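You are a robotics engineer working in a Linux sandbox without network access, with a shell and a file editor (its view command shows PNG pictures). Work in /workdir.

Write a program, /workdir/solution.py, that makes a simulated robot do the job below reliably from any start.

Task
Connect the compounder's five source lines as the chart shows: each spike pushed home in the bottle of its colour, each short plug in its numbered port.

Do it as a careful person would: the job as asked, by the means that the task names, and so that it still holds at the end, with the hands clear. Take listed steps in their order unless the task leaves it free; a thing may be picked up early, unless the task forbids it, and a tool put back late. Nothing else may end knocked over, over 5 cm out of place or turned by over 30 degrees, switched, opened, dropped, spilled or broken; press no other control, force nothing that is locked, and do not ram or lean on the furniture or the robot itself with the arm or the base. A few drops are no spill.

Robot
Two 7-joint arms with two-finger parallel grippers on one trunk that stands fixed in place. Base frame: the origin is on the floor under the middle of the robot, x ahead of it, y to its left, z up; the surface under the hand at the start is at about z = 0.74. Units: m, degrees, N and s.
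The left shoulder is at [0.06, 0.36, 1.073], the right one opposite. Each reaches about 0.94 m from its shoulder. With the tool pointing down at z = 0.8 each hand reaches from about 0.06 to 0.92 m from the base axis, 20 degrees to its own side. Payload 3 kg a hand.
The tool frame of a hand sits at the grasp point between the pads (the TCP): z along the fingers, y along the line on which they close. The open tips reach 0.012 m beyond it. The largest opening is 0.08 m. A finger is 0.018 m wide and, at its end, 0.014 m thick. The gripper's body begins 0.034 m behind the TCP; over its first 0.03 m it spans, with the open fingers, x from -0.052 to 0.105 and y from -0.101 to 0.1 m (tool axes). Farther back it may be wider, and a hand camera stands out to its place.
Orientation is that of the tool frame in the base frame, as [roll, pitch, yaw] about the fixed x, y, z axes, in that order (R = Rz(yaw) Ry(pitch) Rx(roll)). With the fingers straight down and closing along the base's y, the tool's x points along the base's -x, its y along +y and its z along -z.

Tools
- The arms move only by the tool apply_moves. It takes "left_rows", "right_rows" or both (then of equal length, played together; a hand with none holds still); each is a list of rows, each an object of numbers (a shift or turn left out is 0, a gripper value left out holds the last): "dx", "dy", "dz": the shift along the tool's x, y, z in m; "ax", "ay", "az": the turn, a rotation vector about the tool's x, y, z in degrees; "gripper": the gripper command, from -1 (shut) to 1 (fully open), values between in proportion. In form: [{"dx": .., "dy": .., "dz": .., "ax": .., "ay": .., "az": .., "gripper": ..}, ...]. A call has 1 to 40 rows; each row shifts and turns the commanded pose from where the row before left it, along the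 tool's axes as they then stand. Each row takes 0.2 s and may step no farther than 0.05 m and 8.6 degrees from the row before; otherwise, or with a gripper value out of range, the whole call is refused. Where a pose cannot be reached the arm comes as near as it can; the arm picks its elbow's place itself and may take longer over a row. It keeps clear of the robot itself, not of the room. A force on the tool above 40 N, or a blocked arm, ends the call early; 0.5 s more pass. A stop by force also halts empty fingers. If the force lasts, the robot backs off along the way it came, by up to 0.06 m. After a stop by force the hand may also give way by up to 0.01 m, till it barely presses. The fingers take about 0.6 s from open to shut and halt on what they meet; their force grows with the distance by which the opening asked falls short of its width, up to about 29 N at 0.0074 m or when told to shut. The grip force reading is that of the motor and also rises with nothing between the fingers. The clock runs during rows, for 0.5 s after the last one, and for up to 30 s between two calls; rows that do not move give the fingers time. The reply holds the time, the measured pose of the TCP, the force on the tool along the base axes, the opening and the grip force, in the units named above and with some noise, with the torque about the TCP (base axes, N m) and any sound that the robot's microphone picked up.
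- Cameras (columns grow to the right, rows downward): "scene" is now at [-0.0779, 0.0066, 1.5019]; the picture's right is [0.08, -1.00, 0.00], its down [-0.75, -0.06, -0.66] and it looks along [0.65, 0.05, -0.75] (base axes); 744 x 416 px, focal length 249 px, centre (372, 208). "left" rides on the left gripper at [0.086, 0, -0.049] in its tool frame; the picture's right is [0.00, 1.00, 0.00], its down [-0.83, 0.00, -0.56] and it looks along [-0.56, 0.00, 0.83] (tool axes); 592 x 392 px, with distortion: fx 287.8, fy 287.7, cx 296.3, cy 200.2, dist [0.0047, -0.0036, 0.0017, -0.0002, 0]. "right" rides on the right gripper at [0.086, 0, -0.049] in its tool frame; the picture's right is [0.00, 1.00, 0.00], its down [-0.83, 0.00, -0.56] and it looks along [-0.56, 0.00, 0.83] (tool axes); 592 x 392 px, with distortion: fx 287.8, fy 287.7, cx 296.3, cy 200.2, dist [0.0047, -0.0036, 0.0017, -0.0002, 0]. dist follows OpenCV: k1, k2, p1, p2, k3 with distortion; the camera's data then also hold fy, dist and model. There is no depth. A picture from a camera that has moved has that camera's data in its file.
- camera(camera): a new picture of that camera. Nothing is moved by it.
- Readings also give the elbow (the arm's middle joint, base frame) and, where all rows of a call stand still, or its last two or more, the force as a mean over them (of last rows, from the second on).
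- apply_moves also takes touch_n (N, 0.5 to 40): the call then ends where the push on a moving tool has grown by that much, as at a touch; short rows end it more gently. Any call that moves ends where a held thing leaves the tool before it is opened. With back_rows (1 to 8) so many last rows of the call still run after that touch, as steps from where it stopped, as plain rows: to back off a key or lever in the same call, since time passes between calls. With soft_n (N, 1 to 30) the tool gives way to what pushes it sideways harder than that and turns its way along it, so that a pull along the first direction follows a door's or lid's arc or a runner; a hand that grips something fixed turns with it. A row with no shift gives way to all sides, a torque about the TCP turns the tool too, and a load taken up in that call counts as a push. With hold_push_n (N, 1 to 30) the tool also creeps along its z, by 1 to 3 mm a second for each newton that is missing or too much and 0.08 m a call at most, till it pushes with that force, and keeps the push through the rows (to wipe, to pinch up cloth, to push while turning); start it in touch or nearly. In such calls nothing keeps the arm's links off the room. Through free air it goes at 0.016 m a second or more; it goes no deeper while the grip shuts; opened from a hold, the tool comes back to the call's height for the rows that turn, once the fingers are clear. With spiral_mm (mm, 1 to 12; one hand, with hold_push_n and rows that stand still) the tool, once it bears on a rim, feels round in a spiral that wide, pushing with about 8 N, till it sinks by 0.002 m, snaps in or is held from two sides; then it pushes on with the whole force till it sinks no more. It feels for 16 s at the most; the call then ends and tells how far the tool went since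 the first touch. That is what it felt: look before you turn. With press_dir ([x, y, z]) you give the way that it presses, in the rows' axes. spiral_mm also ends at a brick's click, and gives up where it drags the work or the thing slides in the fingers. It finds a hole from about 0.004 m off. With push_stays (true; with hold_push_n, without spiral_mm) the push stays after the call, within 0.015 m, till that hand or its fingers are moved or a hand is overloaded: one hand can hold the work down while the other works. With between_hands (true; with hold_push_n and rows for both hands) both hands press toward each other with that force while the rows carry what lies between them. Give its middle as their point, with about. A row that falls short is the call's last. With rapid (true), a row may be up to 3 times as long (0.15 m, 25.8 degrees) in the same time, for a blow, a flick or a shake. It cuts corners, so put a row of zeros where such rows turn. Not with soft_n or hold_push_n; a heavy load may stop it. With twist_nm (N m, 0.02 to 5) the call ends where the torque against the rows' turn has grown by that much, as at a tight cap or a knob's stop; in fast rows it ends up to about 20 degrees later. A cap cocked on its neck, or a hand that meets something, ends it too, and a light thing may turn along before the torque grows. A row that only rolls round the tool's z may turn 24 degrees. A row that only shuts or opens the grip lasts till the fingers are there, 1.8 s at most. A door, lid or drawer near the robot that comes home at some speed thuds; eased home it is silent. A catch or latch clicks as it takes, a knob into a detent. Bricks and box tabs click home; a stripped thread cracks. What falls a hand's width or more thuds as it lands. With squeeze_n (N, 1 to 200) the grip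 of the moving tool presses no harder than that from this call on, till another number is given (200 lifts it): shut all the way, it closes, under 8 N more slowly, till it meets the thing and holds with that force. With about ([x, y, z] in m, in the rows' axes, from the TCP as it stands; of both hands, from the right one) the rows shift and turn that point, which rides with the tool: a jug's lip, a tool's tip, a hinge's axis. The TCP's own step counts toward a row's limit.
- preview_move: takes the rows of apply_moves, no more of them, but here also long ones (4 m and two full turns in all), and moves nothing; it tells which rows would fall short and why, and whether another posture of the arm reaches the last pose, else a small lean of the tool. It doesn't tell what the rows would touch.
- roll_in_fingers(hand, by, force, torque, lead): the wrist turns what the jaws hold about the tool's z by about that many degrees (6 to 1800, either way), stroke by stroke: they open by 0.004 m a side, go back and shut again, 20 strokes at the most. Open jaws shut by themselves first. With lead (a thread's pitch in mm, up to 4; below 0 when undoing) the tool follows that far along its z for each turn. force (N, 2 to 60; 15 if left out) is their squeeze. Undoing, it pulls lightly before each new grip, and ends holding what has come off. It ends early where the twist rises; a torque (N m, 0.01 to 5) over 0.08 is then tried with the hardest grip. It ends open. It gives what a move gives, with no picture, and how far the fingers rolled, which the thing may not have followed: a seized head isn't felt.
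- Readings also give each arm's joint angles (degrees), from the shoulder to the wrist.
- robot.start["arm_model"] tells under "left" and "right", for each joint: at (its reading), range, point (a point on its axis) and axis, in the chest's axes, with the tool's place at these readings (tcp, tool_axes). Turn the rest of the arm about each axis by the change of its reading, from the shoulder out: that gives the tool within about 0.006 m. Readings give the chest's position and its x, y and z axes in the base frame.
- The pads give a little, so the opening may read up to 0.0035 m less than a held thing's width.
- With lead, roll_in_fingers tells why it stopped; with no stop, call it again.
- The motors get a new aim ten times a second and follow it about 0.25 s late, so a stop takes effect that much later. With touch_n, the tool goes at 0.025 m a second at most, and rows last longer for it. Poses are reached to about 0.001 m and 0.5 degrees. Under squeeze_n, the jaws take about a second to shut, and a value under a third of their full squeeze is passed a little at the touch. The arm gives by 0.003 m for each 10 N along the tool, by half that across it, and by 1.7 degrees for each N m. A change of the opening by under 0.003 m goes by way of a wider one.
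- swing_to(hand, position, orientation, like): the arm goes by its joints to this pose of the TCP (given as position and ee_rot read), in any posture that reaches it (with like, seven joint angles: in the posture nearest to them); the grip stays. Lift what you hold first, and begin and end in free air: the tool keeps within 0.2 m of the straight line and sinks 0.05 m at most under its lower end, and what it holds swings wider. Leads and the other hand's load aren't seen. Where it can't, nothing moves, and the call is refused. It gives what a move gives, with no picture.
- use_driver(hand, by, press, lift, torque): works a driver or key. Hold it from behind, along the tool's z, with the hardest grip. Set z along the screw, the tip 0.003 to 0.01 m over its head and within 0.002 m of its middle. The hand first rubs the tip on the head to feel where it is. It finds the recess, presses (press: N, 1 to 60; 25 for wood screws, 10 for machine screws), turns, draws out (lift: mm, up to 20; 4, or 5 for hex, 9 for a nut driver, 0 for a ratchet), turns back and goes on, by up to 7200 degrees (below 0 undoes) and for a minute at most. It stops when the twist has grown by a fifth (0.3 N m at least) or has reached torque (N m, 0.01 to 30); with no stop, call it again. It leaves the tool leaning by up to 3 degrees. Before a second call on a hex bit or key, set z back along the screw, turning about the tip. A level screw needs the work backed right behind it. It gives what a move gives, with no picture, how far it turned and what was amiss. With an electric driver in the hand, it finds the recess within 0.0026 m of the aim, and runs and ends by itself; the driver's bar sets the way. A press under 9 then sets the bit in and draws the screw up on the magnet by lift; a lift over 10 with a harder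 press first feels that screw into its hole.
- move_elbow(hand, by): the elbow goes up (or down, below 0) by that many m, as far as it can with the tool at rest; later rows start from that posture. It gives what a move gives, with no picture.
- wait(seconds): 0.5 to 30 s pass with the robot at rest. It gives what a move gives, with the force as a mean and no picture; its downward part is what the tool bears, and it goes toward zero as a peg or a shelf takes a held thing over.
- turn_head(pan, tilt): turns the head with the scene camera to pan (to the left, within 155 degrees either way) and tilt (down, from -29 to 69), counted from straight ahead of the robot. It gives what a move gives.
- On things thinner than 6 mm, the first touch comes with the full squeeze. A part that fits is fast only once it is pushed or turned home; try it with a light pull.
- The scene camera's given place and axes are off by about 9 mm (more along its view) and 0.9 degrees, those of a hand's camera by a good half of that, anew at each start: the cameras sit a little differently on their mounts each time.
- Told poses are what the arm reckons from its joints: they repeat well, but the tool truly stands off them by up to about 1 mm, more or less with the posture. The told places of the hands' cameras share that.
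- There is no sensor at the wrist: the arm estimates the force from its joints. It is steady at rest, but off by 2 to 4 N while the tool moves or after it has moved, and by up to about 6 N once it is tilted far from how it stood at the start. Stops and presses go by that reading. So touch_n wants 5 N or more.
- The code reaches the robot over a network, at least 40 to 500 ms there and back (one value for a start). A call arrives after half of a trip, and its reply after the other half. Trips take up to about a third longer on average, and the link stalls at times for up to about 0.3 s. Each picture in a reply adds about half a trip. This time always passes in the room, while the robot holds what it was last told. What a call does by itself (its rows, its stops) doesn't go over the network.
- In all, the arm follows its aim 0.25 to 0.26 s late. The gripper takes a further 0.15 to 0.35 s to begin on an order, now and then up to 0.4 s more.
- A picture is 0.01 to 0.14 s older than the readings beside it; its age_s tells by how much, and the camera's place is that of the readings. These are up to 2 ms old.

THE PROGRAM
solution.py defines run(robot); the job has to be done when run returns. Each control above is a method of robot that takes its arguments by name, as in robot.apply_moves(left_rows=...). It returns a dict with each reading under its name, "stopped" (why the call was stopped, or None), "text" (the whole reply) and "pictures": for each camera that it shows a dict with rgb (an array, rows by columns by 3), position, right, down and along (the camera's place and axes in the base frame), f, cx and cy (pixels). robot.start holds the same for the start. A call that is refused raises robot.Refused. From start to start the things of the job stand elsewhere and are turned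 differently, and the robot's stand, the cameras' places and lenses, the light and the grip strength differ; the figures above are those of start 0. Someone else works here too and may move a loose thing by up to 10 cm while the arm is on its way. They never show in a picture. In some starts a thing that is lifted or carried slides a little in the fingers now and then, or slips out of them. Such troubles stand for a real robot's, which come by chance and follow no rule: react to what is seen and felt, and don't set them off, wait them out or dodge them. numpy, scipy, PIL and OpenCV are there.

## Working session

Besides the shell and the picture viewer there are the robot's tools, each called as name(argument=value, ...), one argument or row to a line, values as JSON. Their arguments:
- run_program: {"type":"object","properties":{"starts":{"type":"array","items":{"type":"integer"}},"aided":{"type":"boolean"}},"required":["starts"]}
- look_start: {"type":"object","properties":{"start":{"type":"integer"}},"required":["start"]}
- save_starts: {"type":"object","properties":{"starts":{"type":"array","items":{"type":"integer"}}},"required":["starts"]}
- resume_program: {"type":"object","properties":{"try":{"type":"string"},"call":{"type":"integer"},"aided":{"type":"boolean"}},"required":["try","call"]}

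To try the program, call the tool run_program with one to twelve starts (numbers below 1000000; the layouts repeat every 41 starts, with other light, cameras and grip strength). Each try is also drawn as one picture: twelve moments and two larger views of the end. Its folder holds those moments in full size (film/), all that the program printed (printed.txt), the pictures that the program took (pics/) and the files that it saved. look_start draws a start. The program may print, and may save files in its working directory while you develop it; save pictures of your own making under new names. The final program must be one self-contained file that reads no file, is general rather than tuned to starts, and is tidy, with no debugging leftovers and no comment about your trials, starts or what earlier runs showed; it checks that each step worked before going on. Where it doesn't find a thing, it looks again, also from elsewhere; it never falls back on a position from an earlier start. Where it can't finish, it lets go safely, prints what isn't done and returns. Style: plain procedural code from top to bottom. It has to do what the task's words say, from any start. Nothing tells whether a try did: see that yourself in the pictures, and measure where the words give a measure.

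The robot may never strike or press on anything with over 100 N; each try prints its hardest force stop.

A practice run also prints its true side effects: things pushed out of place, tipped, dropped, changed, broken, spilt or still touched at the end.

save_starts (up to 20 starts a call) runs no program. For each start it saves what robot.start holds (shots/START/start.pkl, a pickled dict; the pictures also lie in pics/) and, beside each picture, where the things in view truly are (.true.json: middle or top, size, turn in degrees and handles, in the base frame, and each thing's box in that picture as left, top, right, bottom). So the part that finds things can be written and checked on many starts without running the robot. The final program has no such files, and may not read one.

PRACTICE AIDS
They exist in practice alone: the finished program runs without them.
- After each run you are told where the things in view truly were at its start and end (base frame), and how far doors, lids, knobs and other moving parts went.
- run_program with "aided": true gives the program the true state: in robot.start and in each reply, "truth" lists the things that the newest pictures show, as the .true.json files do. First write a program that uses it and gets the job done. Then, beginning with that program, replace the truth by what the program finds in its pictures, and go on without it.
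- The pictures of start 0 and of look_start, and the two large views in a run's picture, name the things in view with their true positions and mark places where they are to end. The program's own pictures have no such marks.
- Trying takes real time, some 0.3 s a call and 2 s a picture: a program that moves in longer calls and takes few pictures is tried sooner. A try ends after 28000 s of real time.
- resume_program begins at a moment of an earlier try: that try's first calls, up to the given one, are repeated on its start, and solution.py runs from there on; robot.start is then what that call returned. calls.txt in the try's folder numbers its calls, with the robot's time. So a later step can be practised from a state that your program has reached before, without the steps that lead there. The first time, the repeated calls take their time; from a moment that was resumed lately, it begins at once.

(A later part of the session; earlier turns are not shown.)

run_program(
  starts=[0,1,2,4,5,7,8,9,11,16,17,19],
  aided=true,
)

```text
start 0: the program ran to its end; ended at 14 s after 13 calls; force stops 0; side effects: none; picture: runs/008_start0/film.png
truly, at the start (base frame, m): red source line middle [0.536, -0.242, 0.743]; red line spike middle [0.664, -0.271, 0.747], turned -113.0 degrees; red line plug middle [0.645, -0.311, 0.746], turned -113.0 degrees; yellow source line middle [0.496, 0.404, 0.743]; yellow line spike middle [0.624, 0.374, 0.747], turned -113.0 degrees; yellow line plug middle [0.605, 0.335, 0.746], turned -113.0 degrees; blue source line middle [0.648, -0.331, 0.743]; blue line spike middle [0.78, -0.323, 0.747], turned -118.0 degrees; blue line plug middle [0.757, -0.361, 0.746], turned -118.0 degrees; green source line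 middle [0.635, -0.211, 0.743]; green line spike middle [0.745, -0.178, 0.747], turned -61.0 degrees; green line plug middle [0.764, -0.218, 0.746], turned -61.0 degrees; purple source line middle [0.614, 0.255, 0.743]; purple line spike middle [0.742, 0.286, 0.747], turned -86.0 degrees; purple line plug middle [0.743, 0.242, 0.746], turned -86.0 degrees; potassium bottle middle [0.688, 0.152, 0.814], turned -80.0 degrees
truly, at the end (base frame, m): red source line middle [0.536, -0.242, 0.743]; red line spike middle [0.664, -0.271, 0.747], turned -113.0 degrees; red line plug middle [0.645, -0.311, 0.746], turned -113.0 degrees; yellow source line middle [0.496, 0.404, 0.743]; yellow line spike middle [0.624, 0.374, 0.747], turned -113.0 degrees; yellow line plug middle [0.605, 0.335, 0.746], turned -113.0 degrees; blue source line middle [0.648, -0.331, 0.743]; blue line spike middle [0.78, -0.323, 0.747], turned -118.0 degrees; green source line middle [0.635, -0.211, 0.743]; green line spike middle [0.745, -0.178, 0.747], turned -61.0 degrees; green line plug middle [0.764, -0.218, 0.746], turned -61.0 degrees; purple source line middle [0.614, 0.255, 0.743]; purple line spike middle [0.742, 0.286, 0.747], turned -86.0 degrees; purple line plug middle [0.743, 0.242, 0.746], turned -86.0 degrees; nutrition compounder middle [0.665, 0.032, 0.771], turned -80.0 degrees; phosphate bottle middle [0.729, -0.072, 0.814], turned -80.0 degrees
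wall 1798030747.358603
1.5 [(array([-0.0006,  0.0001, -0.0008]), [4.0, -20.2, -1.3, 148.2, -0.5, 52.0, -16.9]), (array([ 0.0001,  0.0004, -0.0005]), [9.4, -19.3, -1.0, 147.4, -0.5, 52.0, -11.3])] None
none
5.0 [(array([0.0002, 0.0009, 0.0023]), [3.0, 40.2, -1.3, 58.3, 1.6, 106.4, 2.2]), (array([-0.0009, -0.0006,  0.0023]), [5.9, 40.3, -2.4, 58.0, 3.3, 106.5, 3.8])] None
8.8 [(array([ 0.0005,  0.0002, -0.0003]), [13.6, -2.9, 9.7, 143.4, 2.6, 34.5, -8.7]), (array([ 0.0006,  0.0004, -0.0009]), [0.6, -4.4, -6.7, 128.4, -3.6, 65.8, -14.1])] None
12.8 [(array([ 0.0003, -0.0021,  0.0013]), [-2.8, -4.0, -6.5, 127.7, -4.4, 65.8, -17.3]), (array([ 0.0005, -0.0003,  0.0005]), [17.8, 1.1, 11.7, 138.5, 0.2, 35.4, -0.6])] None
wall 1798030768.1882923

start 1: the program ran to its end; ended at 15 s after 13 calls; force stops 0; side effects: none; picture: runs/008_start1/film.png
truly, at the start (base frame, m): red source line middle [0.511, -0.294, 0.743]; red line spike middle [0.642, -0.31, 0.747], turned -107.0 degrees; red line plug middle [0.627, -0.351, 0.746], turned -107.0 degrees; yellow source line middle [0.668, 0.277, 0.743]; yellow line spike middle [0.796, 0.305, 0.747], turned -88.0 degrees; yellow line plug middle [0.795, 0.261, 0.746], turned -88.0 degrees; blue source line middle [0.697, -0.281, 0.743]; blue line spike middle [0.814, -0.335, 0.747], turned -125.0 degrees; blue line plug middle [0.79, -0.371, 0.746], turned -125.0 degrees; green source line middle [0.624, -0.199, 0.744]; green line spike middle [0.755, -0.22, 0.747], turned -109.0 degrees; green line plug middle [0.735, -0.26, 0.747], turned -108.0 degrees; purple source line middle [0.523, 0.17, 0.743]; purple line spike middle [0.652, 0.196, 0.747], turned -89.0 degrees; purple line plug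 middle [0.65, 0.152, 0.746], turned -89.0 degrees; potassium bottle middle [0.722, 0.088, 0.814], turned -92.0 degrees
truly, at the end (base frame, m): red source line middle [0.511, -0.294, 0.743]; red line spike middle [0.642, -0.31, 0.747], turned -107.0 degrees; red line plug middle [0.627, -0.351, 0.746], turned -107.0 degrees; yellow source line middle [0.668, 0.277, 0.743]; yellow line spike middle [0.796, 0.305, 0.747], turned -88.0 degrees; yellow line plug middle [0.795, 0.261, 0.746], turned -88.0 degrees; blue source line middle [0.697, -0.281, 0.743]; blue line spike middle [0.814, -0.335, 0.747], turned -125.0 degrees; green source line middle [0.624, -0.199, 0.744]; green line spike middle [0.755, -0.22, 0.747], turned -109.0 degrees; green line plug middle [0.735, -0.26, 0.747], turned -108.0 degrees; purple source line middle [0.523, 0.17, 0.743]; purple line spike middle [0.652, 0.196, 0.747], turned -89.0 degrees; purple line plug middle [0.65, 0.152, 0.746], turned -89.0 degrees; nutrition compounder middle [0.675, -0.024, 0.771], turned -92.0 degrees; phosphate bottle middle [0.716, -0.139, 0.814], turned -92.0 degrees
wall 1798030692.4531848
1.9 [(array([-0.0008,  0.0003, -0.0001]), [6.6, -20.4, -3.9, 148.4, -1.6, 51.6, -16.0]), (array([-0.0003, -0.0002, -0.0006]), [8.2, -19.4, 0.1, 147.5, 0.1, 51.9, -11.8])] None
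none
6.1 [(array([ 0.001 , -0.0004, -0.0007]), [4.5, 40.6, -3.7, 57.9, 3.0, 106.7, 1.3]), (array([0.0001, 0.0005, 0.0003]), [5.3, 40.6, -1.2, 57.8, 2.8, 106.5, 4.5])] None
10.1 [(array([ 0.0004,  0.    , -0.0008]), [16.2, -2.7, 7.0, 143.2, 1.5, 34.8, -7.9]), (array([ 0.0012, -0.0002, -0.0005]), [-0.6, -4.2, -5.5, 128.2, -3.8, 65.9, -14.3])] None
14.3 [(array([-0.0003,  0.0006,  0.0001]), [-0.4, -4.0, -9.2, 127.8, -4.5, 65.6, -17.3]), (array([-0.0003, -0.0012,  0.0015]), [16.7, 0.8, 12.8, 138.7, -0.3, 35.4, -0.2])] None
wall 1798030713.0409787

start 2: the program ran to its end; ended at 16 s after 13 calls; force stops 0; side effects: none; picture: runs/008_start2/film.png
truly, at the start (base frame, m): red source line middle [0.776, -0.177, 0.743]; red line spike middle [0.906, -0.156, 0.747], turned -91.0 degrees; red line plug middle [0.903, -0.2, 0.746], turned -91.0 degrees; yellow source line middle [0.63, 0.45, 0.744]; yellow line spike middle [0.756, 0.493, 0.747], turned -79.0 degrees; yellow line plug middle [0.755, 0.46, 0.746], turned -76.0 degrees; blue source line middle [0.736, -0.353, 0.743]; blue line spike middle [0.844, -0.279, 0.747], turned -65.0 degrees; blue line plug middle [0.86, -0.32, 0.746], turned -65.0 degrees; green source line middle [0.626, -0.128, 0.743]; green line spike middle [0.745, -0.071, 0.747], turned -74.0 degrees; green line plug middle [0.754, -0.114, 0.746], turned -74.0 degrees; purple source line middle [0.671, 0.385, 0.744]; purple line spike middle [0.799, 0.372, 0.747], turned -105.0 degrees; purple line plug middle [0.789, 0.329, 0.746], turned -105.0 degrees; potassium bottle middle [0.776, 0.247, 0.814], turned -88.0 degrees
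truly, at the end (base frame, m): red source line middle [0.776, -0.177, 0.743]; red line spike middle [0.906, -0.156, 0.747], turned -91.0 degrees; red line plug middle [0.903, -0.2, 0.746], turned -91.0 degrees; yellow source line middle [0.63, 0.45, 0.744]; yellow line spike middle [0.756, 0.493, 0.747], turned -79.0 degrees; yellow line plug middle [0.755, 0.46, 0.746], turned -76.0 degrees; blue source line middle [0.736, -0.353, 0.743]; blue line spike middle [0.844, -0.279, 0.747], turned -65.0 degrees; blue line plug middle [0.86, -0.32, 0.746], turned -65.0 degrees; green source line middle [0.626, -0.128, 0.743]; green line spike middle [0.745, -0.071, 0.747], turned -74.0 degrees; green line plug middle [0.754, -0.114, 0.746], turned -74.0 degrees; purple source line middle [0.671, 0.385, 0.744]; purple line spike middle [0.799, 0.372, 0.747], turned -105.0 degrees; purple line plug middle [0.789, 0.329, 0.746], turned -105.0 degrees; phosphate bottle middle [0.783, 0.019, 0.814], turned -88.0 degrees
wall 1798030748.361446
2.4 [(array([ 0.0001, -0.0003,  0.0004]), [4.1, -20.1, -1.2, 148.0, -0.5, 52.1, -16.6]), (array([ 0.0007,  0.    , -0.0002]), [6.0, -19.2, 2.2, 147.2, 1.3, 52.2, -12.7])] None
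none
6.6 [(array([-0.0008, -0.0003, -0.0003]), [3.1, 39.6, -1.2, 59.5, 1.7, 105.9, 2.0]), (array([-0.0015, -0.0001,  0.0006]), [4.2, 40.0, 0.8, 58.8, 1.2, 106.1, 5.0])] None
10.5 [(array([ 0.0002,  0.0006, -0.0003]), [13.5, -2.9, 9.7, 143.4, 1.9, 34.6, -8.3]), (array([0.0014, 0.001 , 0.    ]), [-2.8, -4.5, -3.3, 128.4, -3.3, 65.6, -14.5])] None
14.6 [(array([ 0.0011, -0.0011,  0.0001]), [-2.8, -4.0, -6.7, 127.8, -4.0, 65.4, -17.9]), (array([ 0.0002, -0.0009,  0.0011]), [14.6, 0.9, 14.7, 138.5, 0.3, 35.6, -0.5])] None
wall 1798030768.2949219

start 4: the program ran to its end; ended at 12 s after 13 calls; force stops 0; side effects: none; picture: runs/008_start4/film.png
truly, at the start (base frame, m): red source line middle [0.746, -0.236, 0.744]; red line spike middle [0.876, -0.206, 0.747], turned -107.0 degrees; red line plug middle [0.861, -0.248, 0.746], turned -107.0 degrees; yellow source line middle [0.606, 0.399, 0.743]; yellow line spike middle [0.735, 0.374, 0.747], turned -111.0 degrees; yellow line plug middle [0.717, 0.334, 0.746], turned -111.0 degrees; blue source line middle [0.707, -0.301, 0.743]; blue line spike middle [0.833, -0.337, 0.747], turned -116.0 degrees; blue line plug middle [0.811, -0.376, 0.746], turned -116.0 degrees; green source line middle [0.608, -0.192, 0.743]; green line spike middle [0.738, -0.175, 0.747], turned -93.0 degrees; green line plug middle [0.734, -0.219, 0.746], turned -93.0 degrees; purple source line middle [0.505, 0.251, 0.743]; purple line spike middle [0.635, 0.271, 0.747], turned -91.0 degrees; purple line plug middle [0.631, 0.227, 0.746], turned -91.0 degrees; potassium bottle middle [0.69, 0.154, 0.814], turned -74.0 degrees
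truly, at the end (base frame, m): red source line middle [0.746, -0.236, 0.744]; red line spike middle [0.876, -0.206, 0.747], turned -107.0 degrees; red line plug middle [0.861, -0.248, 0.746], turned -107.0 degrees; yellow source line middle [0.606, 0.399, 0.743]; yellow line spike middle [0.735, 0.374, 0.747], turned -111.0 degrees; yellow line plug middle [0.717, 0.334, 0.746], turned -111.0 degrees; blue source line middle [0.707, -0.301, 0.743]; blue line spike middle [0.833, -0.337, 0.747], turned -116.0 degrees; green source line middle [0.608, -0.192, 0.743]; green line spike middle [0.738, -0.175, 0.747], turned -93.0 degrees; green line plug middle [0.734, -0.219, 0.746], turned -93.0 degrees; purple source line middle [0.505, 0.251, 0.743]; purple line spike middle [0.635, 0.271, 0.747], turned -91.0 degrees; purple line plug middle [0.631, 0.227, 0.746], turned -91.0 degrees; carrying knob middle [0.66, 0.46, 0.773], turned 90.0 degrees; nutrition compounder middle [0.679, 0.032, 0.771], turned -74.0 degrees
wall 1798030723.0725112
1.6 [(array([ 0.    , -0.0005, -0.0006]), [3.5, -20.2, -0.6, 148.3, -0.4, 51.6, -17.1]), (array([ 0.0001, -0.0006, -0.0001]), [7.1, -19.5, 1.1, 147.5, 0.4, 51.9, -12.1])] None
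none
4.8 [(array([ 0.0006,  0.0009, -0.0007]), [2.6, 40.5, -0.8, 58.1, 1.5, 106.6, 2.2]), (array([-0.0009,  0.0002, -0.0005]), [4.7, 40.3, -0.3, 58.3, 2.1, 106.3, 4.6])] None
8.0 [(array([0.0002, 0.    , 0.0003]), [13.0, -3.0, 10.3, 143.4, 1.7, 34.8, -8.2]), (array([0.0017, 0.0009, 0.0001]), [-1.6, -4.3, -4.5, 128.1, -3.3, 65.9, -14.3])] None
11.5 [(array([-0.0012,  0.0004, -0.0009]), [-3.4, -4.1, -6.3, 128.1, -3.9, 65.4, -17.7]), (array([-0.0019, -0.0004,  0.0003]), [15.8, 0.7, 13.8, 138.9, -0.4, 35.3, -0.4])] None
wall 1798030742.4319193

start 5: the program ran to its end; ended at 12 s after 13 calls; force stops 0; side effects: none; picture: runs/008_start5/film.png
truly, at the start (base frame, m): red source line middle [0.524, -0.431, 0.743]; red line spike middle [0.629, -0.353, 0.747], turned -63.0 degrees; red line plug middle [0.647, -0.394, 0.746], turned -63.0 degrees; yellow source line middle [0.535, 0.192, 0.743]; yellow line spike middle [0.629, 0.284, 0.747], turned -56.0 degrees; yellow line plug middle [0.652, 0.246, 0.746], turned -56.0 degrees; blue source line middle [0.649, -0.454, 0.743]; blue line spike middle [0.761, -0.385, 0.747], turned -68.0 degrees; blue line plug middle [0.775, -0.427, 0.746], turned -68.0 degrees; green source line middle [0.598, -0.288, 0.743]; green line spike middle [0.727, -0.268, 0.747], turned -91.0 degrees; green line plug middle [0.724, -0.312, 0.746], turned -91.0 degrees; purple source line middle [0.596, 0.121, 0.743]; purple line spike middle [0.71, 0.185, 0.747], turned -70.0 degrees; purple line plug middle [0.723, 0.143, 0.746], turned -70.0 degrees; potassium bottle middle [0.768, 0.031, 0.814], turned -103.0 degrees
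truly, at the end (base frame, m): red source line middle [0.524, -0.431, 0.743]; red line spike middle [0.629, -0.353, 0.747], turned -63.0 degrees; red line plug middle [0.647, -0.394, 0.746], turned -63.0 degrees; yellow source line middle [0.535, 0.192, 0.743]; yellow line spike middle [0.629, 0.284, 0.747], turned -56.0 degrees; yellow line plug middle [0.652, 0.246, 0.746], turned -56.0 degrees; blue source line middle [0.649, -0.454, 0.743]; blue line spike middle [0.761, -0.385, 0.747], turned -68.0 degrees; green source line middle [0.598, -0.288, 0.743]; green line spike middle [0.727, -0.268, 0.747], turned -91.0 degrees; green line plug middle [0.724, -0.312, 0.746], turned -91.0 degrees; purple source line middle [0.596, 0.121, 0.743]; purple line spike middle [0.71, 0.185, 0.747], turned -70.0 degrees; purple line plug middle [0.723, 0.143, 0.746], turned -70.0 degrees; nutrition compounder middle [0.7, -0.07, 0.771], turned -103.0 degrees; magnesium bottle middle [0.731, -0.135, 0.814], turned -103.0 degrees
wall 1798030694.181757
2.0 [(array([-0.0004, -0.0004, -0.0002]), [8.4, -20.3, -5.5, 148.1, -2.3, 52.1, -15.4]), (array([ 0.0004, -0.0008,  0.    ]), [6.7, -19.3, 1.5, 147.4, 0.7, 51.9, -12.3])] None
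none
5.0 [(array([ 0.0008,  0.0004, -0.0012]), [5.6, 40.3, -5.5, 58.7, 3.9, 106.3, 1.0]), (array([ 0.    ,  0.0009, -0.0007]), [4.6, 40.6, 0.2, 57.9, 1.8, 106.6, 4.9])] None
7.8 [(array([-0.0014,  0.0004,  0.0011]), [18.1, -3.3, 5.2, 143.8, 1.8, 34.5, -8.5]), (array([-0.0006,  0.    , -0.0005]), [-2.2, -4.7, -4.0, 128.7, -3.5, 65.5, -14.3])] None
11.0 [(array([-0.0007,  0.0001,  0.0005]), [1.2, -4.0, -10.8, 127.7, -4.4, 66.0, -17.3]), (array([-0.0002,  0.0004,  0.0009]), [15.3, 1.0, 14.3, 138.7, -0.2, 35.0, 0.0])] None
wall 1798030714.0389338

start 7: the program ran to its end; ended at 11 s after 13 calls; force stops 0; side effects: none; picture: runs/008_start7/film.png
truly, at the start (base frame, m): red source line middle [0.538, -0.347, 0.743]; red line spike middle [0.648, -0.276, 0.747], turned -67.0 degrees; red line plug middle [0.663, -0.317, 0.746], turned -67.0 degrees; yellow source line middle [0.735, 0.353, 0.743]; yellow line spike middle [0.851, 0.292, 0.747], turned -128.0 degrees; yellow line plug middle [0.822, 0.259, 0.746], turned -128.0 degrees; blue source line middle [0.504, -0.424, 0.743]; blue line spike middle [0.625, -0.373, 0.747], turned -77.0 degrees; blue line plug middle [0.633, -0.417, 0.746], turned -77.0 degrees; green source line middle [0.624, -0.19, 0.743]; green line spike middle [0.755, -0.175, 0.747], turned -94.0 degrees; green line plug middle [0.75, -0.219, 0.746], turned -94.0 degrees; purple source line middle [0.643, 0.202, 0.743]; purple line spike middle [0.744, 0.286, 0.747], turned -60.0 degrees; purple line plug middle [0.764, 0.247, 0.746], turned -60.0 degrees; phosphate bottle middle [0.717, -0.098, 0.814], turned -92.0 degrees
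truly, at the end (base frame, m): red source line middle [0.538, -0.347, 0.743]; red line spike middle [0.648, -0.276, 0.747], turned -67.0 degrees; red line plug middle [0.663, -0.317, 0.746], turned -67.0 degrees; yellow source line middle [0.735, 0.353, 0.743]; yellow line spike middle [0.851, 0.292, 0.747], turned -128.0 degrees; yellow line plug middle [0.822, 0.259, 0.746], turned -128.0 degrees; blue source line middle [0.504, -0.424, 0.743]; blue line spike middle [0.625, -0.373, 0.747], turned -77.0 degrees; blue line plug middle [0.633, -0.417, 0.746], turned -77.0 degrees; green source line middle [0.624, -0.19, 0.743]; green line spike middle [0.755, -0.175, 0.747], turned -94.0 degrees; green line plug middle [0.75, -0.219, 0.746], turned -94.0 degrees; purple source line middle [0.643, 0.202, 0.743]; purple line spike middle [0.744, 0.286, 0.747], turned -60.0 degrees; purple line plug middle [0.764, 0.247, 0.746], turned -60.0 degrees; phosphate bottle middle [0.717, -0.098, 0.814], turned -92.0 degrees
wall 1798030691.5960615
1.4 [(array([-0.0004, -0.0004,  0.0008]), [8.3, -20.3, -5.4, 148.1, -2.3, 52.1, -15.6]), (array([-0.0003,  0.0001, -0.0005]), [7.1, -19.5, 1.1, 147.6, 0.9, 51.8, -12.7])] None
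none
4.5 [(array([ 0.0004,  0.0016, -0.0005]), [5.4, 40.0, -5.4, 59.0, 3.9, 106.0, 0.9]), (array([ 0.0004, -0.0012,  0.0006]), [4.7, 40.7, -0.2, 57.6, 1.8, 106.7, 4.9])] None
7.6 [(array([0.0012, 0.0007, 0.0005]), [17.9, -2.9, 5.3, 143.3, 1.6, 34.6, -8.1]), (array([0.0006, 0.0013, 0.0003]), [-1.8, -4.6, -4.3, 128.4, -3.1, 65.7, -14.5])] None
10.2 [(array([-0.0003,  0.001 , -0.0003]), [1.1, -3.9, -10.7, 127.7, -4.3, 65.8, -17.3]), (array([ 0.    ,  0.0001, -0.0011]), [15.6, 1.3, 14.0, 138.3, -0.6, 35.7, 0.0])] None
wall 1798030709.5676014

start 8: the program ran to its end; ended at 10 s after 13 calls; force stops 0; side effects: none; picture: runs/008_start8/film.png
truly, at the start (base frame, m): red source line middle [0.636, -0.206, 0.743]; red line spike middle [0.757, -0.156, 0.747], turned -77.0 degrees; red line plug middle [0.764, -0.199, 0.746], turned -77.0 degrees; yellow source line middle [0.616, 0.527, 0.743]; yellow line spike middle [0.738, 0.48, 0.747], turned -121.0 degrees; yellow line plug middle [0.714, 0.443, 0.746], turned -121.0 degrees; blue source line middle [0.716, -0.366, 0.743]; blue line spike middle [0.807, -0.272, 0.747], turned -54.0 degrees; blue line plug middle [0.831, -0.309, 0.746], turned -54.0 degrees; green source line middle [0.614, -0.079, 0.743]; green line spike middle [0.745, -0.068, 0.747], turned -95.0 degrees; green line plug middle [0.739, -0.112, 0.746], turned -95.0 degrees; purple source line middle [0.481, 0.388, 0.743]; purple line spike middle [0.608, 0.354, 0.747], turned -115.0 degrees; purple line plug middle [0.587, 0.315, 0.746], turned -115.0 degrees; phosphate bottle middle [0.699, 0.002, 0.814], turned -89.0 degrees
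truly, at the end (base frame, m): red source line middle [0.636, -0.206, 0.743]; red line spike middle [0.757, -0.156, 0.747], turned -77.0 degrees; red line plug middle [0.764, -0.199, 0.746], turned -77.0 degrees; yellow source line middle [0.616, 0.527, 0.743]; yellow line spike middle [0.738, 0.48, 0.747], turned -121.0 degrees; yellow line plug middle [0.714, 0.443, 0.746], turned -121.0 degrees; blue source line middle [0.716, -0.366, 0.743]; blue line spike middle [0.807, -0.272, 0.747], turned -54.0 degrees; blue line plug middle [0.831, -0.309, 0.746], turned -54.0 degrees; green source line middle [0.614, -0.079, 0.743]; green line spike middle [0.745, -0.068, 0.747], turned -95.0 degrees; green line plug middle [0.739, -0.112, 0.746], turned -95.0 degrees; purple source line middle [0.481, 0.388, 0.743]; purple line spike middle [0.608, 0.354, 0.747], turned -115.0 degrees; purple line plug middle [0.587, 0.315, 0.746], turned -115.0 degrees; phosphate bottle middle [0.699, 0.002, 0.814], turned -89.0 degrees
wall 1798030720.286577
1.8 [(array([-0.0004, -0.0005,  0.0001]), [4.6, -20.2, -1.7, 148.2, -0.9, 51.9, -16.5]), (array([-0.0007, -0.0003, -0.0005]), [8.9, -19.6, -0.6, 147.7, -0.2, 51.7, -11.7])] None
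none
4.8 [(array([-0.0002,  0.0007, -0.0003]), [3.4, 39.9, -1.9, 59.1, 1.9, 106.0, 1.7]), (array([-0.0001, -0.0008,  0.0013]), [5.6, 40.6, -2.0, 57.7, 3.2, 106.7, 4.1])] None
7.9 [(array([ 0.0011, -0.0005,  0.0004]), [14.2, -2.8, 9.1, 143.3, 2.1, 34.6, -8.4]), (array([ 0.    , -0.0002, -0.001 ]), [0.2, -4.5, -6.3, 128.5, -3.8, 65.7, -13.8])] None
10.2 [(array([-0.0004,  0.0005,  0.0009]), [-2.4, -4.1, -7.3, 127.8, -4.1, 65.8, -17.6]), (array([-0.0018,  0.0012,  0.0006]), [17.6, 1.0, 12.2, 138.5, -0.4, 35.6, 0.0])] None
wall 1798030738.4168844

start 9: the program ran to its end; ended at 13 s after 13 calls; force stops 0; side effects: none; picture: runs/008_start9/film.png
truly, at the start (base frame, m): red source line middle [0.724, -0.2, 0.743]; red line spike middle [0.85, -0.165, 0.747], turned -85.0 degrees; red line plug middle [0.852, -0.209, 0.746], turned -85.0 degrees; yellow source line middle [0.788, 0.392, 0.743]; yellow line spike middle [0.916, 0.426, 0.747], turned -84.0 degrees; blue source line middle [0.658, -0.344, 0.743]; blue line spike middle [0.744, -0.245, 0.747], turned -51.0 degrees; blue line plug middle [0.77, -0.28, 0.746], turned -51.0 degrees; green source line middle [0.574, -0.041, 0.743]; green line spike middle [0.701, -0.071, 0.747], turned -113.0 degrees; green line plug middle [0.682, -0.111, 0.746], turned -113.0 degrees; purple source line middle [0.676, 0.351, 0.744]; purple line spike middle [0.806, 0.388, 0.747], turned -82.0 degrees; purple line plug middle [0.802, 0.336, 0.746], turned -83.0 degrees; phosphate bottle middle [0.754, 0.016, 0.814], turned -95.0 degrees; magnesium bottle middle [0.759, 0.073, 0.814], turned -95.0 degrees
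truly, at the end (base frame, m): red source line middle [0.724, -0.2, 0.743]; red line spike middle [0.85, -0.165, 0.747], turned -85.0 degrees; red line plug middle [0.852, -0.209, 0.746], turned -85.0 degrees; yellow source line middle [0.788, 0.392, 0.743]; yellow line spike middle [0.916, 0.426, 0.747], turned -84.0 degrees; yellow line plug middle [0.916, 0.38, 0.746], turned -84.0 degrees; blue source line middle [0.658, -0.344, 0.743]; blue line spike middle [0.744, -0.245, 0.747], turned -51.0 degrees; blue line plug middle [0.77, -0.28, 0.746], turned -51.0 degrees; green source line middle [0.574, -0.041, 0.743]; green line spike middle [0.701, -0.071, 0.747], turned -113.0 degrees; green line plug middle [0.682, -0.111, 0.746], turned -113.0 degrees; purple source line middle [0.676, 0.351, 0.744]; purple line spike middle [0.806, 0.388, 0.747], turned -82.0 degrees; purple line plug middle [0.802, 0.336, 0.746], turned -83.0 degrees; phosphate bottle middle [0.754, 0.016, 0.814], turned -95.0 degrees
wall 1798030751.2798703
2.6 [(array([ 0.0002, -0.0004,  0.    ]), [-23.7, -22.2, 26.2, 147.7, 12.0, 53.1, -26.6]), (array([ 0.0001,  0.0001, -0.0003]), [8.9, -19.4, -0.6, 147.5, -0.2, 51.8, -11.3])] None
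none
6.0 [(array([-0.0005,  0.0001,  0.0004]), [-14.0, 42.5, 27.9, 58.9, -14.1, 107.1, 10.3]), (array([-0.0009,  0.0002,  0.0003]), [5.8, 40.5, -2.0, 58.0, 3.0, 106.6, 4.1])] None
9.4 [(array([-0.0007,  0.0011,  0.0006]), [-18.6, -4.2, 42.1, 143.6, 6.2, 34.7, -11.3]), (array([0.0009, 0.0004, 0.0002]), [0.2, -4.6, -6.3, 128.5, -3.6, 65.6, -14.3])] None
12.1 [(array([ 0.0005, -0.0001,  0.0005]), [-32.5, -4.3, 22.4, 127.8, -1.8, 65.4, -19.7]), (array([0.0008, 0.0001, 0.0002]), [17.5, 1.2, 12.1, 138.3, -0.1, 35.5, -0.4])] None
wall 1798030770.659264

start 11: the program ran to its end; ended at 12 s after 13 calls; force stops 0; side effects: none; picture: runs/008_start11/film.png
truly, at the start (base frame, m): red source line middle [0.622, -0.382, 0.744]; red line spike middle [0.73, -0.303, 0.747], turned -64.0 degrees; red line plug middle [0.744, -0.345, 0.747], turned -62.0 degrees; yellow source line middle [0.628, 0.389, 0.743]; yellow line spike middle [0.755, 0.35, 0.747], turned -120.0 degrees; yellow line plug middle [0.731, 0.313, 0.746], turned -120.0 degrees; blue source line middle [0.736, -0.389, 0.743]; blue line spike middle [0.859, -0.347, 0.747], turned -81.0 degrees; blue line plug middle [0.865, -0.391, 0.746], turned -81.0 degrees; green source line middle [0.56, -0.236, 0.743]; green line spike middle [0.688, -0.206, 0.747], turned -87.0 degrees; green line plug middle [0.688, -0.25, 0.746], turned -87.0 degrees; purple source line middle [0.582, 0.188, 0.743]; purple line spike middle [0.712, 0.206, 0.747], turned -92.0 degrees; purple line plug middle [0.708, 0.162, 0.746], turned -92.0 degrees; potassium bottle middle [0.764, 0.098, 0.814], turned -86.0 degrees
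truly, at the end (base frame, m): red source line middle [0.622, -0.382, 0.744]; red line spike middle [0.73, -0.303, 0.747], turned -64.0 degrees; red line plug middle [0.744, -0.345, 0.747], turned -62.0 degrees; yellow source line middle [0.628, 0.389, 0.743]; yellow line spike middle [0.755, 0.35, 0.747], turned -120.0 degrees; yellow line plug middle [0.731, 0.313, 0.746], turned -120.0 degrees; blue source line middle [0.736, -0.389, 0.743]; blue line spike middle [0.859, -0.347, 0.747], turned -81.0 degrees; green source line middle [0.56, -0.236, 0.743]; green line spike middle [0.688, -0.206, 0.747], turned -87.0 degrees; green line plug middle [0.688, -0.25, 0.746], turned -87.0 degrees; purple source line middle [0.582, 0.188, 0.743]; purple line spike middle [0.712, 0.206, 0.747], turned -92.0 degrees; purple line plug middle [0.708, 0.162, 0.746], turned -92.0 degrees; carrying knob middle [0.66, 0.41, 0.773], turned 90.0 degrees; green vial adapter middle [0.6, 0.473, 0.754], turned 90.0 degrees
wall 1798030719.1719708
2.0 [(array([-0.0004,  0.0001,  0.    ]), [9.3, -20.3, -6.5, 148.1, -2.8, 52.1, -15.2]), (array([-0.0003, -0.0005,  0.0003]), [5.9, -19.5, 2.4, 147.5, 0.9, 52.0, -12.5])] None
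none
5.1 [(array([ 0.0007,  0.0001, -0.0007]), [6.2, 39.9, -6.4, 59.3, 4.4, 105.8, 0.5]), (array([ 0.0006,  0.0003, -0.0003]), [4.0, 40.6, 0.9, 57.8, 1.6, 106.4, 5.2])] None
7.9 [(array([-0.0005,  0.0001,  0.0015]), [19.0, -3.1, 4.3, 143.3, 1.4, 35.2, -7.4]), (array([-0.0003, -0.0009, -0.0001]), [-3.0, -4.6, -3.4, 128.6, -3.2, 65.8, -15.0])] None
11.5 [(array([ 0.0016, -0.0019, -0.0001]), [2.3, -4.0, -11.6, 127.8, -4.4, 65.3, -17.5]), (array([ 0.0001,  0.    , -0.0007]), [14.6, 1.2, 14.9, 138.5, -0.4, 35.3, 0.1])] None
wall 1798030739.9445493

start 16: the program ran to its end; ended at 9 s after 13 calls; force stops 0; side effects: none; picture: runs/008_start16/film.png
truly, at the start (base frame, m): red source line middle [0.751, -0.179, 0.743]; red line spike middle [0.881, -0.159, 0.747], turned -91.0 degrees; red line plug middle [0.878, -0.203, 0.746], turned -91.0 degrees; yellow source line middle [0.596, 0.447, 0.743]; yellow line spike middle [0.727, 0.447, 0.747], turned -100.0 degrees; yellow line plug middle [0.717, 0.404, 0.746], turned -100.0 degrees; blue source line middle [0.643, -0.252, 0.743]; blue line spike middle [0.774, -0.239, 0.747], turned -94.0 degrees; blue line plug middle [0.768, -0.283, 0.746], turned -94.0 degrees; green source line middle [0.732, -0.05, 0.743]; green line spike middle [0.863, -0.078, 0.747], turned -125.0 degrees; green line plug middle [0.836, -0.112, 0.746], turned -125.0 degrees; purple source line middle [0.609, 0.376, 0.743]; purple line spike middle [0.739, 0.358, 0.747], turned -108.0 degrees; purple line plug middle [0.723, 0.317, 0.746], turned -108.0 degrees; potassium bottle middle [0.783, 0.243, 0.814], turned -94.0 degrees
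truly, at the end (base frame, m): red source line middle [0.751, -0.179, 0.743]; red line spike middle [0.881, -0.159, 0.747], turned -91.0 degrees; red line plug middle [0.878, -0.203, 0.746], turned -91.0 degrees; yellow source line middle [0.596, 0.447, 0.743]; yellow line spike middle [0.727, 0.447, 0.747], turned -100.0 degrees; yellow line plug middle [0.717, 0.404, 0.746], turned -100.0 degrees; blue source line middle [0.643, -0.252, 0.743]; blue line spike middle [0.774, -0.239, 0.747], turned -94.0 degrees; blue line plug middle [0.768, -0.283, 0.746], turned -94.0 degrees; green source line middle [0.732, -0.05, 0.743]; green line spike middle [0.863, -0.078, 0.747], turned -125.0 degrees; green line plug middle [0.836, -0.112, 0.746], turned -125.0 degrees; purple source line middle [0.609, 0.376, 0.743]; purple line spike middle [0.739, 0.358, 0.747], turned -108.0 degrees; purple line plug middle [0.723, 0.317, 0.746], turned -108.0 degrees; carrying knob middle [0.71, 0.56, 0.773], turned 90.0 degrees
wall 1798030754.187691
1.6 [(array([-0.0002, -0.0004, -0.0011]), [4.9, -20.3, -2.0, 148.4, -1.0, 51.6, -16.5]), (array([-0.0002, -0.0003,  0.    ]), [8.4, -19.5, -0.1, 147.5, -0.2, 52.0, -11.8])] None
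none
3.9 [(array([ 0.0005,  0.0003, -0.0015]), [3.5, 40.8, -2.1, 57.8, 2.1, 107.0, 2.0]), (array([ 0.0003, -0.0016, -0.001 ]), [5.3, 40.6, -1.6, 58.0, 3.0, 106.4, 4.5])] None
6.1 [(array([ 0.0002,  0.0008, -0.0001]), [14.4, -3.2, 8.8, 143.9, 1.9, 34.0, -8.2]), (array([-0.0008, -0.0003,  0.0003]), [-0.4, -4.9, -5.8, 128.8, -3.7, 65.7, -14.3])] None
9.2 [(array([ 0.0008, -0.0026,  0.0011]), [-1.9, -3.9, -7.3, 127.5, -4.3, 66.0, -17.3]), (array([ 0.0003, -0.001 ,  0.0011]), [16.9, 0.9, 12.6, 138.6, -0.4, 35.5, -0.2])] None
wall 1798030770.700686

start 17: the program ran to its end; ended at 10 s after 13 calls; force stops 0; side effects: none; picture: runs/008_start17/film.png
truly, at the start (base frame, m): red source line middle [0.525, -0.377, 0.743]; red line spike middle [0.665, -0.364, 0.747], turned -91.0 degrees; red line plug middle [0.641, -0.403, 0.746], turned -86.0 degrees; yellow source line middle [0.539, 0.146, 0.743]; yellow line spike middle [0.661, 0.195, 0.747], turned -78.0 degrees; yellow line plug middle [0.668, 0.151, 0.746], turned -78.0 degrees; blue source line middle [0.513, -0.43, 0.744]; blue line spike middle [0.628, -0.475, 0.747], turned -123.0 degrees; blue line plug middle [0.624, -0.505, 0.746], turned -119.0 degrees; green source line middle [0.657, -0.262, 0.743]; green line spike middle [0.787, -0.282, 0.747], turned -109.0 degrees; green line plug middle [0.771, -0.323, 0.746], turned -109.0 degrees; purple source line middle [0.648, 0.105, 0.743]; purple line spike middle [0.758, 0.176, 0.747], turned -67.0 degrees; purple line plug middle [0.773, 0.135, 0.746], turned -67.0 degrees; nutrition compounder middle [0.696, -0.071, 0.771], turned -104.0 degrees
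truly, at the end (base frame, m): red source line middle [0.525, -0.377, 0.743]; red line spike middle [0.665, -0.364, 0.747], turned -91.0 degrees; red line plug middle [0.641, -0.403, 0.746], turned -86.0 degrees; yellow source line middle [0.539, 0.146, 0.743]; yellow line spike middle [0.661, 0.195, 0.747], turned -78.0 degrees; yellow line plug middle [0.668, 0.151, 0.746], turned -78.0 degrees; blue source line middle [0.513, -0.43, 0.744]; blue line spike middle [0.628, -0.475, 0.747], turned -123.0 degrees; blue line plug middle [0.624, -0.505, 0.746], turned -119.0 degrees; green source line middle [0.657, -0.262, 0.743]; green line spike middle [0.787, -0.282, 0.747], turned -109.0 degrees; green line plug middle [0.771, -0.323, 0.746], turned -109.0 degrees; purple source line middle [0.648, 0.105, 0.743]; purple line spike middle [0.758, 0.176, 0.747], turned -67.0 degrees; nutrition compounder middle [0.696, -0.071, 0.771], turned -104.0 degrees; phosphate bottle middle [0.711, -0.192, 0.814], turned -104.0 degrees
wall 1798030719.6643033
1.8 [(array([-0.0008,  0.0003, -0.0004]), [14.6, -20.7, -11.9, 148.3, -4.9, 52.0, -13.5]), (array([-0.0001,  0.0002, -0.0001]), [5.8, -19.4, 2.5, 147.5, 0.9, 51.8, -12.1])] None
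none
4.4 [(array([ 0.0007, -0.0011, -0.0008]), [9.2, 40.9, -11.5, 58.0, 7.0, 107.0, -0.8]), (array([ 0.0005,  0.0003, -0.0001]), [3.9, 40.4, 1.0, 58.2, 1.6, 106.2, 4.9])] None
6.9 [(array([ 0.0009, -0.0001, -0.0013]), [24.5, -2.8, -1.3, 143.6, 0.6, 34.0, -6.8]), (array([ 0.0002,  0.0003, -0.0001]), [-3.0, -4.6, -3.2, 128.5, -3.5, 65.8, -14.5])] None
9.7 [(array([0.0003, 0.    , 0.0015]), [7.3, -4.2, -16.7, 127.7, -5.0, 65.8, -17.2]), (array([-0.0005,  0.0002,  0.0008]), [14.6, 0.9, 15.0, 138.6, -0.4, 35.5, 0.0])] None
wall 1798030738.7225022

start 19: the program ran to its end; ended at 11 s after 13 calls; force stops 0; side effects: none; picture: runs/008_start19/film.png
truly, at the start (base frame, m): red source line middle [0.725, -0.343, 0.744]; red line spike middle [0.855, -0.321, 0.747], turned -89.0 degrees; red line plug middle [0.851, -0.368, 0.746], turned -92.0 degrees; yellow source line middle [0.704, 0.241, 0.748]; yellow line spike middle [0.82, 0.303, 0.747], turned -78.0 degrees; yellow line plug middle [0.826, 0.26, 0.746], turned -78.0 degrees; blue source line middle [0.627, -0.375, 0.745]; blue line spike middle [0.739, -0.416, 0.749], turned -136.0 degrees; blue line plug middle [0.716, -0.465, 0.748], turned 44.0 degrees; green source line middle [0.664, -0.231, 0.743]; green line spike middle [0.795, -0.219, 0.747], turned -95.0 degrees; green line plug middle [0.789, -0.262, 0.746], turned -95.0 degrees; purple source line middle [0.619, 0.253, 0.743]; purple line spike middle [0.75, 0.236, 0.747], turned -107.0 degrees; purple line plug middle [0.734, 0.194, 0.746], turned -107.0 degrees; potassium bottle middle [0.767, 0.097, 0.814], turned -95.0 degrees
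truly, at the end (base frame, m): red source line middle [0.725, -0.343, 0.744]; red line spike middle [0.855, -0.321, 0.747], turned -89.0 degrees; yellow source line middle [0.704, 0.241, 0.748]; yellow line spike middle [0.82, 0.303, 0.747], turned -78.0 degrees; yellow line plug middle [0.826, 0.26, 0.746], turned -78.0 degrees; blue source line middle [0.627, -0.375, 0.745]; blue line spike middle [0.739, -0.416, 0.749], turned -136.0 degrees; green source line middle [0.664, -0.231, 0.743]; green line spike middle [0.795, -0.219, 0.747], turned -95.0 degrees; green line plug middle [0.789, -0.262, 0.746], turned -95.0 degrees; purple source line middle [0.619, 0.253, 0.743]; purple line spike middle [0.75, 0.236, 0.747], turned -107.0 degrees; purple line plug middle [0.734, 0.194, 0.746], turned -107.0 degrees; nutrition compounder middle [0.713, -0.013, 0.771], turned -95.0 degrees; phosphate bottle middle [0.747, -0.13, 0.814], turned -95.0 degrees; magnesium bottle middle [0.752, -0.074, 0.814], turned -95.0 degrees
wall 1798030693.4746609
1.8 [(array([-0.0003, -0.0004,  0.0003]), [11.0, -20.5, -8.1, 148.2, -3.6, 51.9, -14.4]), (array([ 0.    , -0.0005, -0.0004]), [7.0, -19.5, 1.3, 147.5, 0.6, 51.8, -12.4])] None
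none
4.6 [(array([ 0.0007,  0.0005, -0.0017]), [7.0, 40.7, -8.1, 58.2, 5.5, 106.8, 0.4]), (array([-0.0001, -0.0006,  0.0003]), [4.5, 40.4, 0.0, 58.0, 2.1, 106.5, 4.8])] None
7.1 [(array([-0.001 ,  0.0011,  0.0004]), [20.7, -3.3, 2.5, 143.9, 1.2, 34.3, -8.1]), (array([-0.0002,  0.0006, -0.0006]), [-1.8, -4.6, -4.4, 128.5, -3.4, 65.8, -14.3])] None
10.5 [(array([-0.0007, -0.0001, -0.0003]), [3.7, -4.0, -13.3, 127.8, -4.5, 65.8, -17.1]), (array([ 0.0005, -0.0013,  0.0006]), [15.6, 1.0, 13.8, 138.6, -0.7, 35.4, 0.0])] None
wall 1798030712.1778855
```

```bash
cd /workdir; grep -H -e wall -e none runs/*/printed.txt
```

```text
runs/008_start0/printed.txt:wall 1798030747.358603
runs/008_start0/printed.txt:none
runs/008_start0/printed.txt:wall 1798030768.1882923
runs/008_start1/printed.txt:wall 1798030692.4531848
runs/008_start1/printed.txt:none
runs/008_start1/printed.txt:wall 1798030713.0409787
runs/008_start11/printed.txt:wall 1798030719.1719708
runs/008_start11/printed.txt:none
runs/008_start11/printed.txt:wall 1798030739.9445493
runs/008_start16/printed.txt:wall 1798030754.187691
runs/008_start16/printed.txt:none
runs/008_start16/printed.txt:wall 1798030770.700686
runs/008_start17/printed.txt:wall 1798030719.6643033
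runs/008_start17/printed.txt:none
runs/008_start17/printed.txt:wall 1798030738.7225022
runs/008_start19/printed.txt:wall 1798030693.4746609
runs/008_start19/printed.txt:none
runs/008_start19/printed.txt:wall 1798030712.1778855
runs/008_start2/printed.txt:wall 1798030748.361446
runs/008_start2/printed.txt:none
runs/008_start2/printed.txt:wall 1798030768.2949219
runs/008_start4/printed.txt:wall 1798030723.0725112
runs/008_start4/printed.txt:none
runs/008_start4/printed.txt:wall 1798030742.4319193
runs/008_start5/printed.txt:wall 1798030694.181757
runs/008_start5/printed.txt:none
runs/008_start5/printed.txt:wall 1798030714.0389338
runs/008_start7/printed.txt:wall 1798030691.5960615
runs/008_start7/printed.txt:none
runs/008_start7/printed.txt:wall 1798030709.5676014
runs/008_start8/printed.txt:wall 1798030720.286577
runs/008_start8/printed.txt:none
runs/008_start8/printed.txt:wall 1798030738.4168844
runs/008_start9/printed.txt:wall 1798030751.2798703
runs/008_start9/printed.txt:none
runs/008_start9/printed.txt:wall 1798030770.659264
```

```bash
cd /workdir; python3 -c "
import pickle,cv2,numpy as np
rows=[]
for s in (7,9,17,19):
    ims=[pickle.load(open(f'runs/008_start{s}/{n}.pkl','rb'))['r']['pictures'][n[:-1]]['rgb'] for n in ('left0','left1','right1','left2')]
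    rows.append(np.hstack(ims))
cv2.imwrite('v/a.png',cv2.resize(np.vstack(rows),None,fx=0.85,fy=0.85,interpolation=cv2.INTER_AREA)[:,:,::-1])
"
```

```text
(no output)
```

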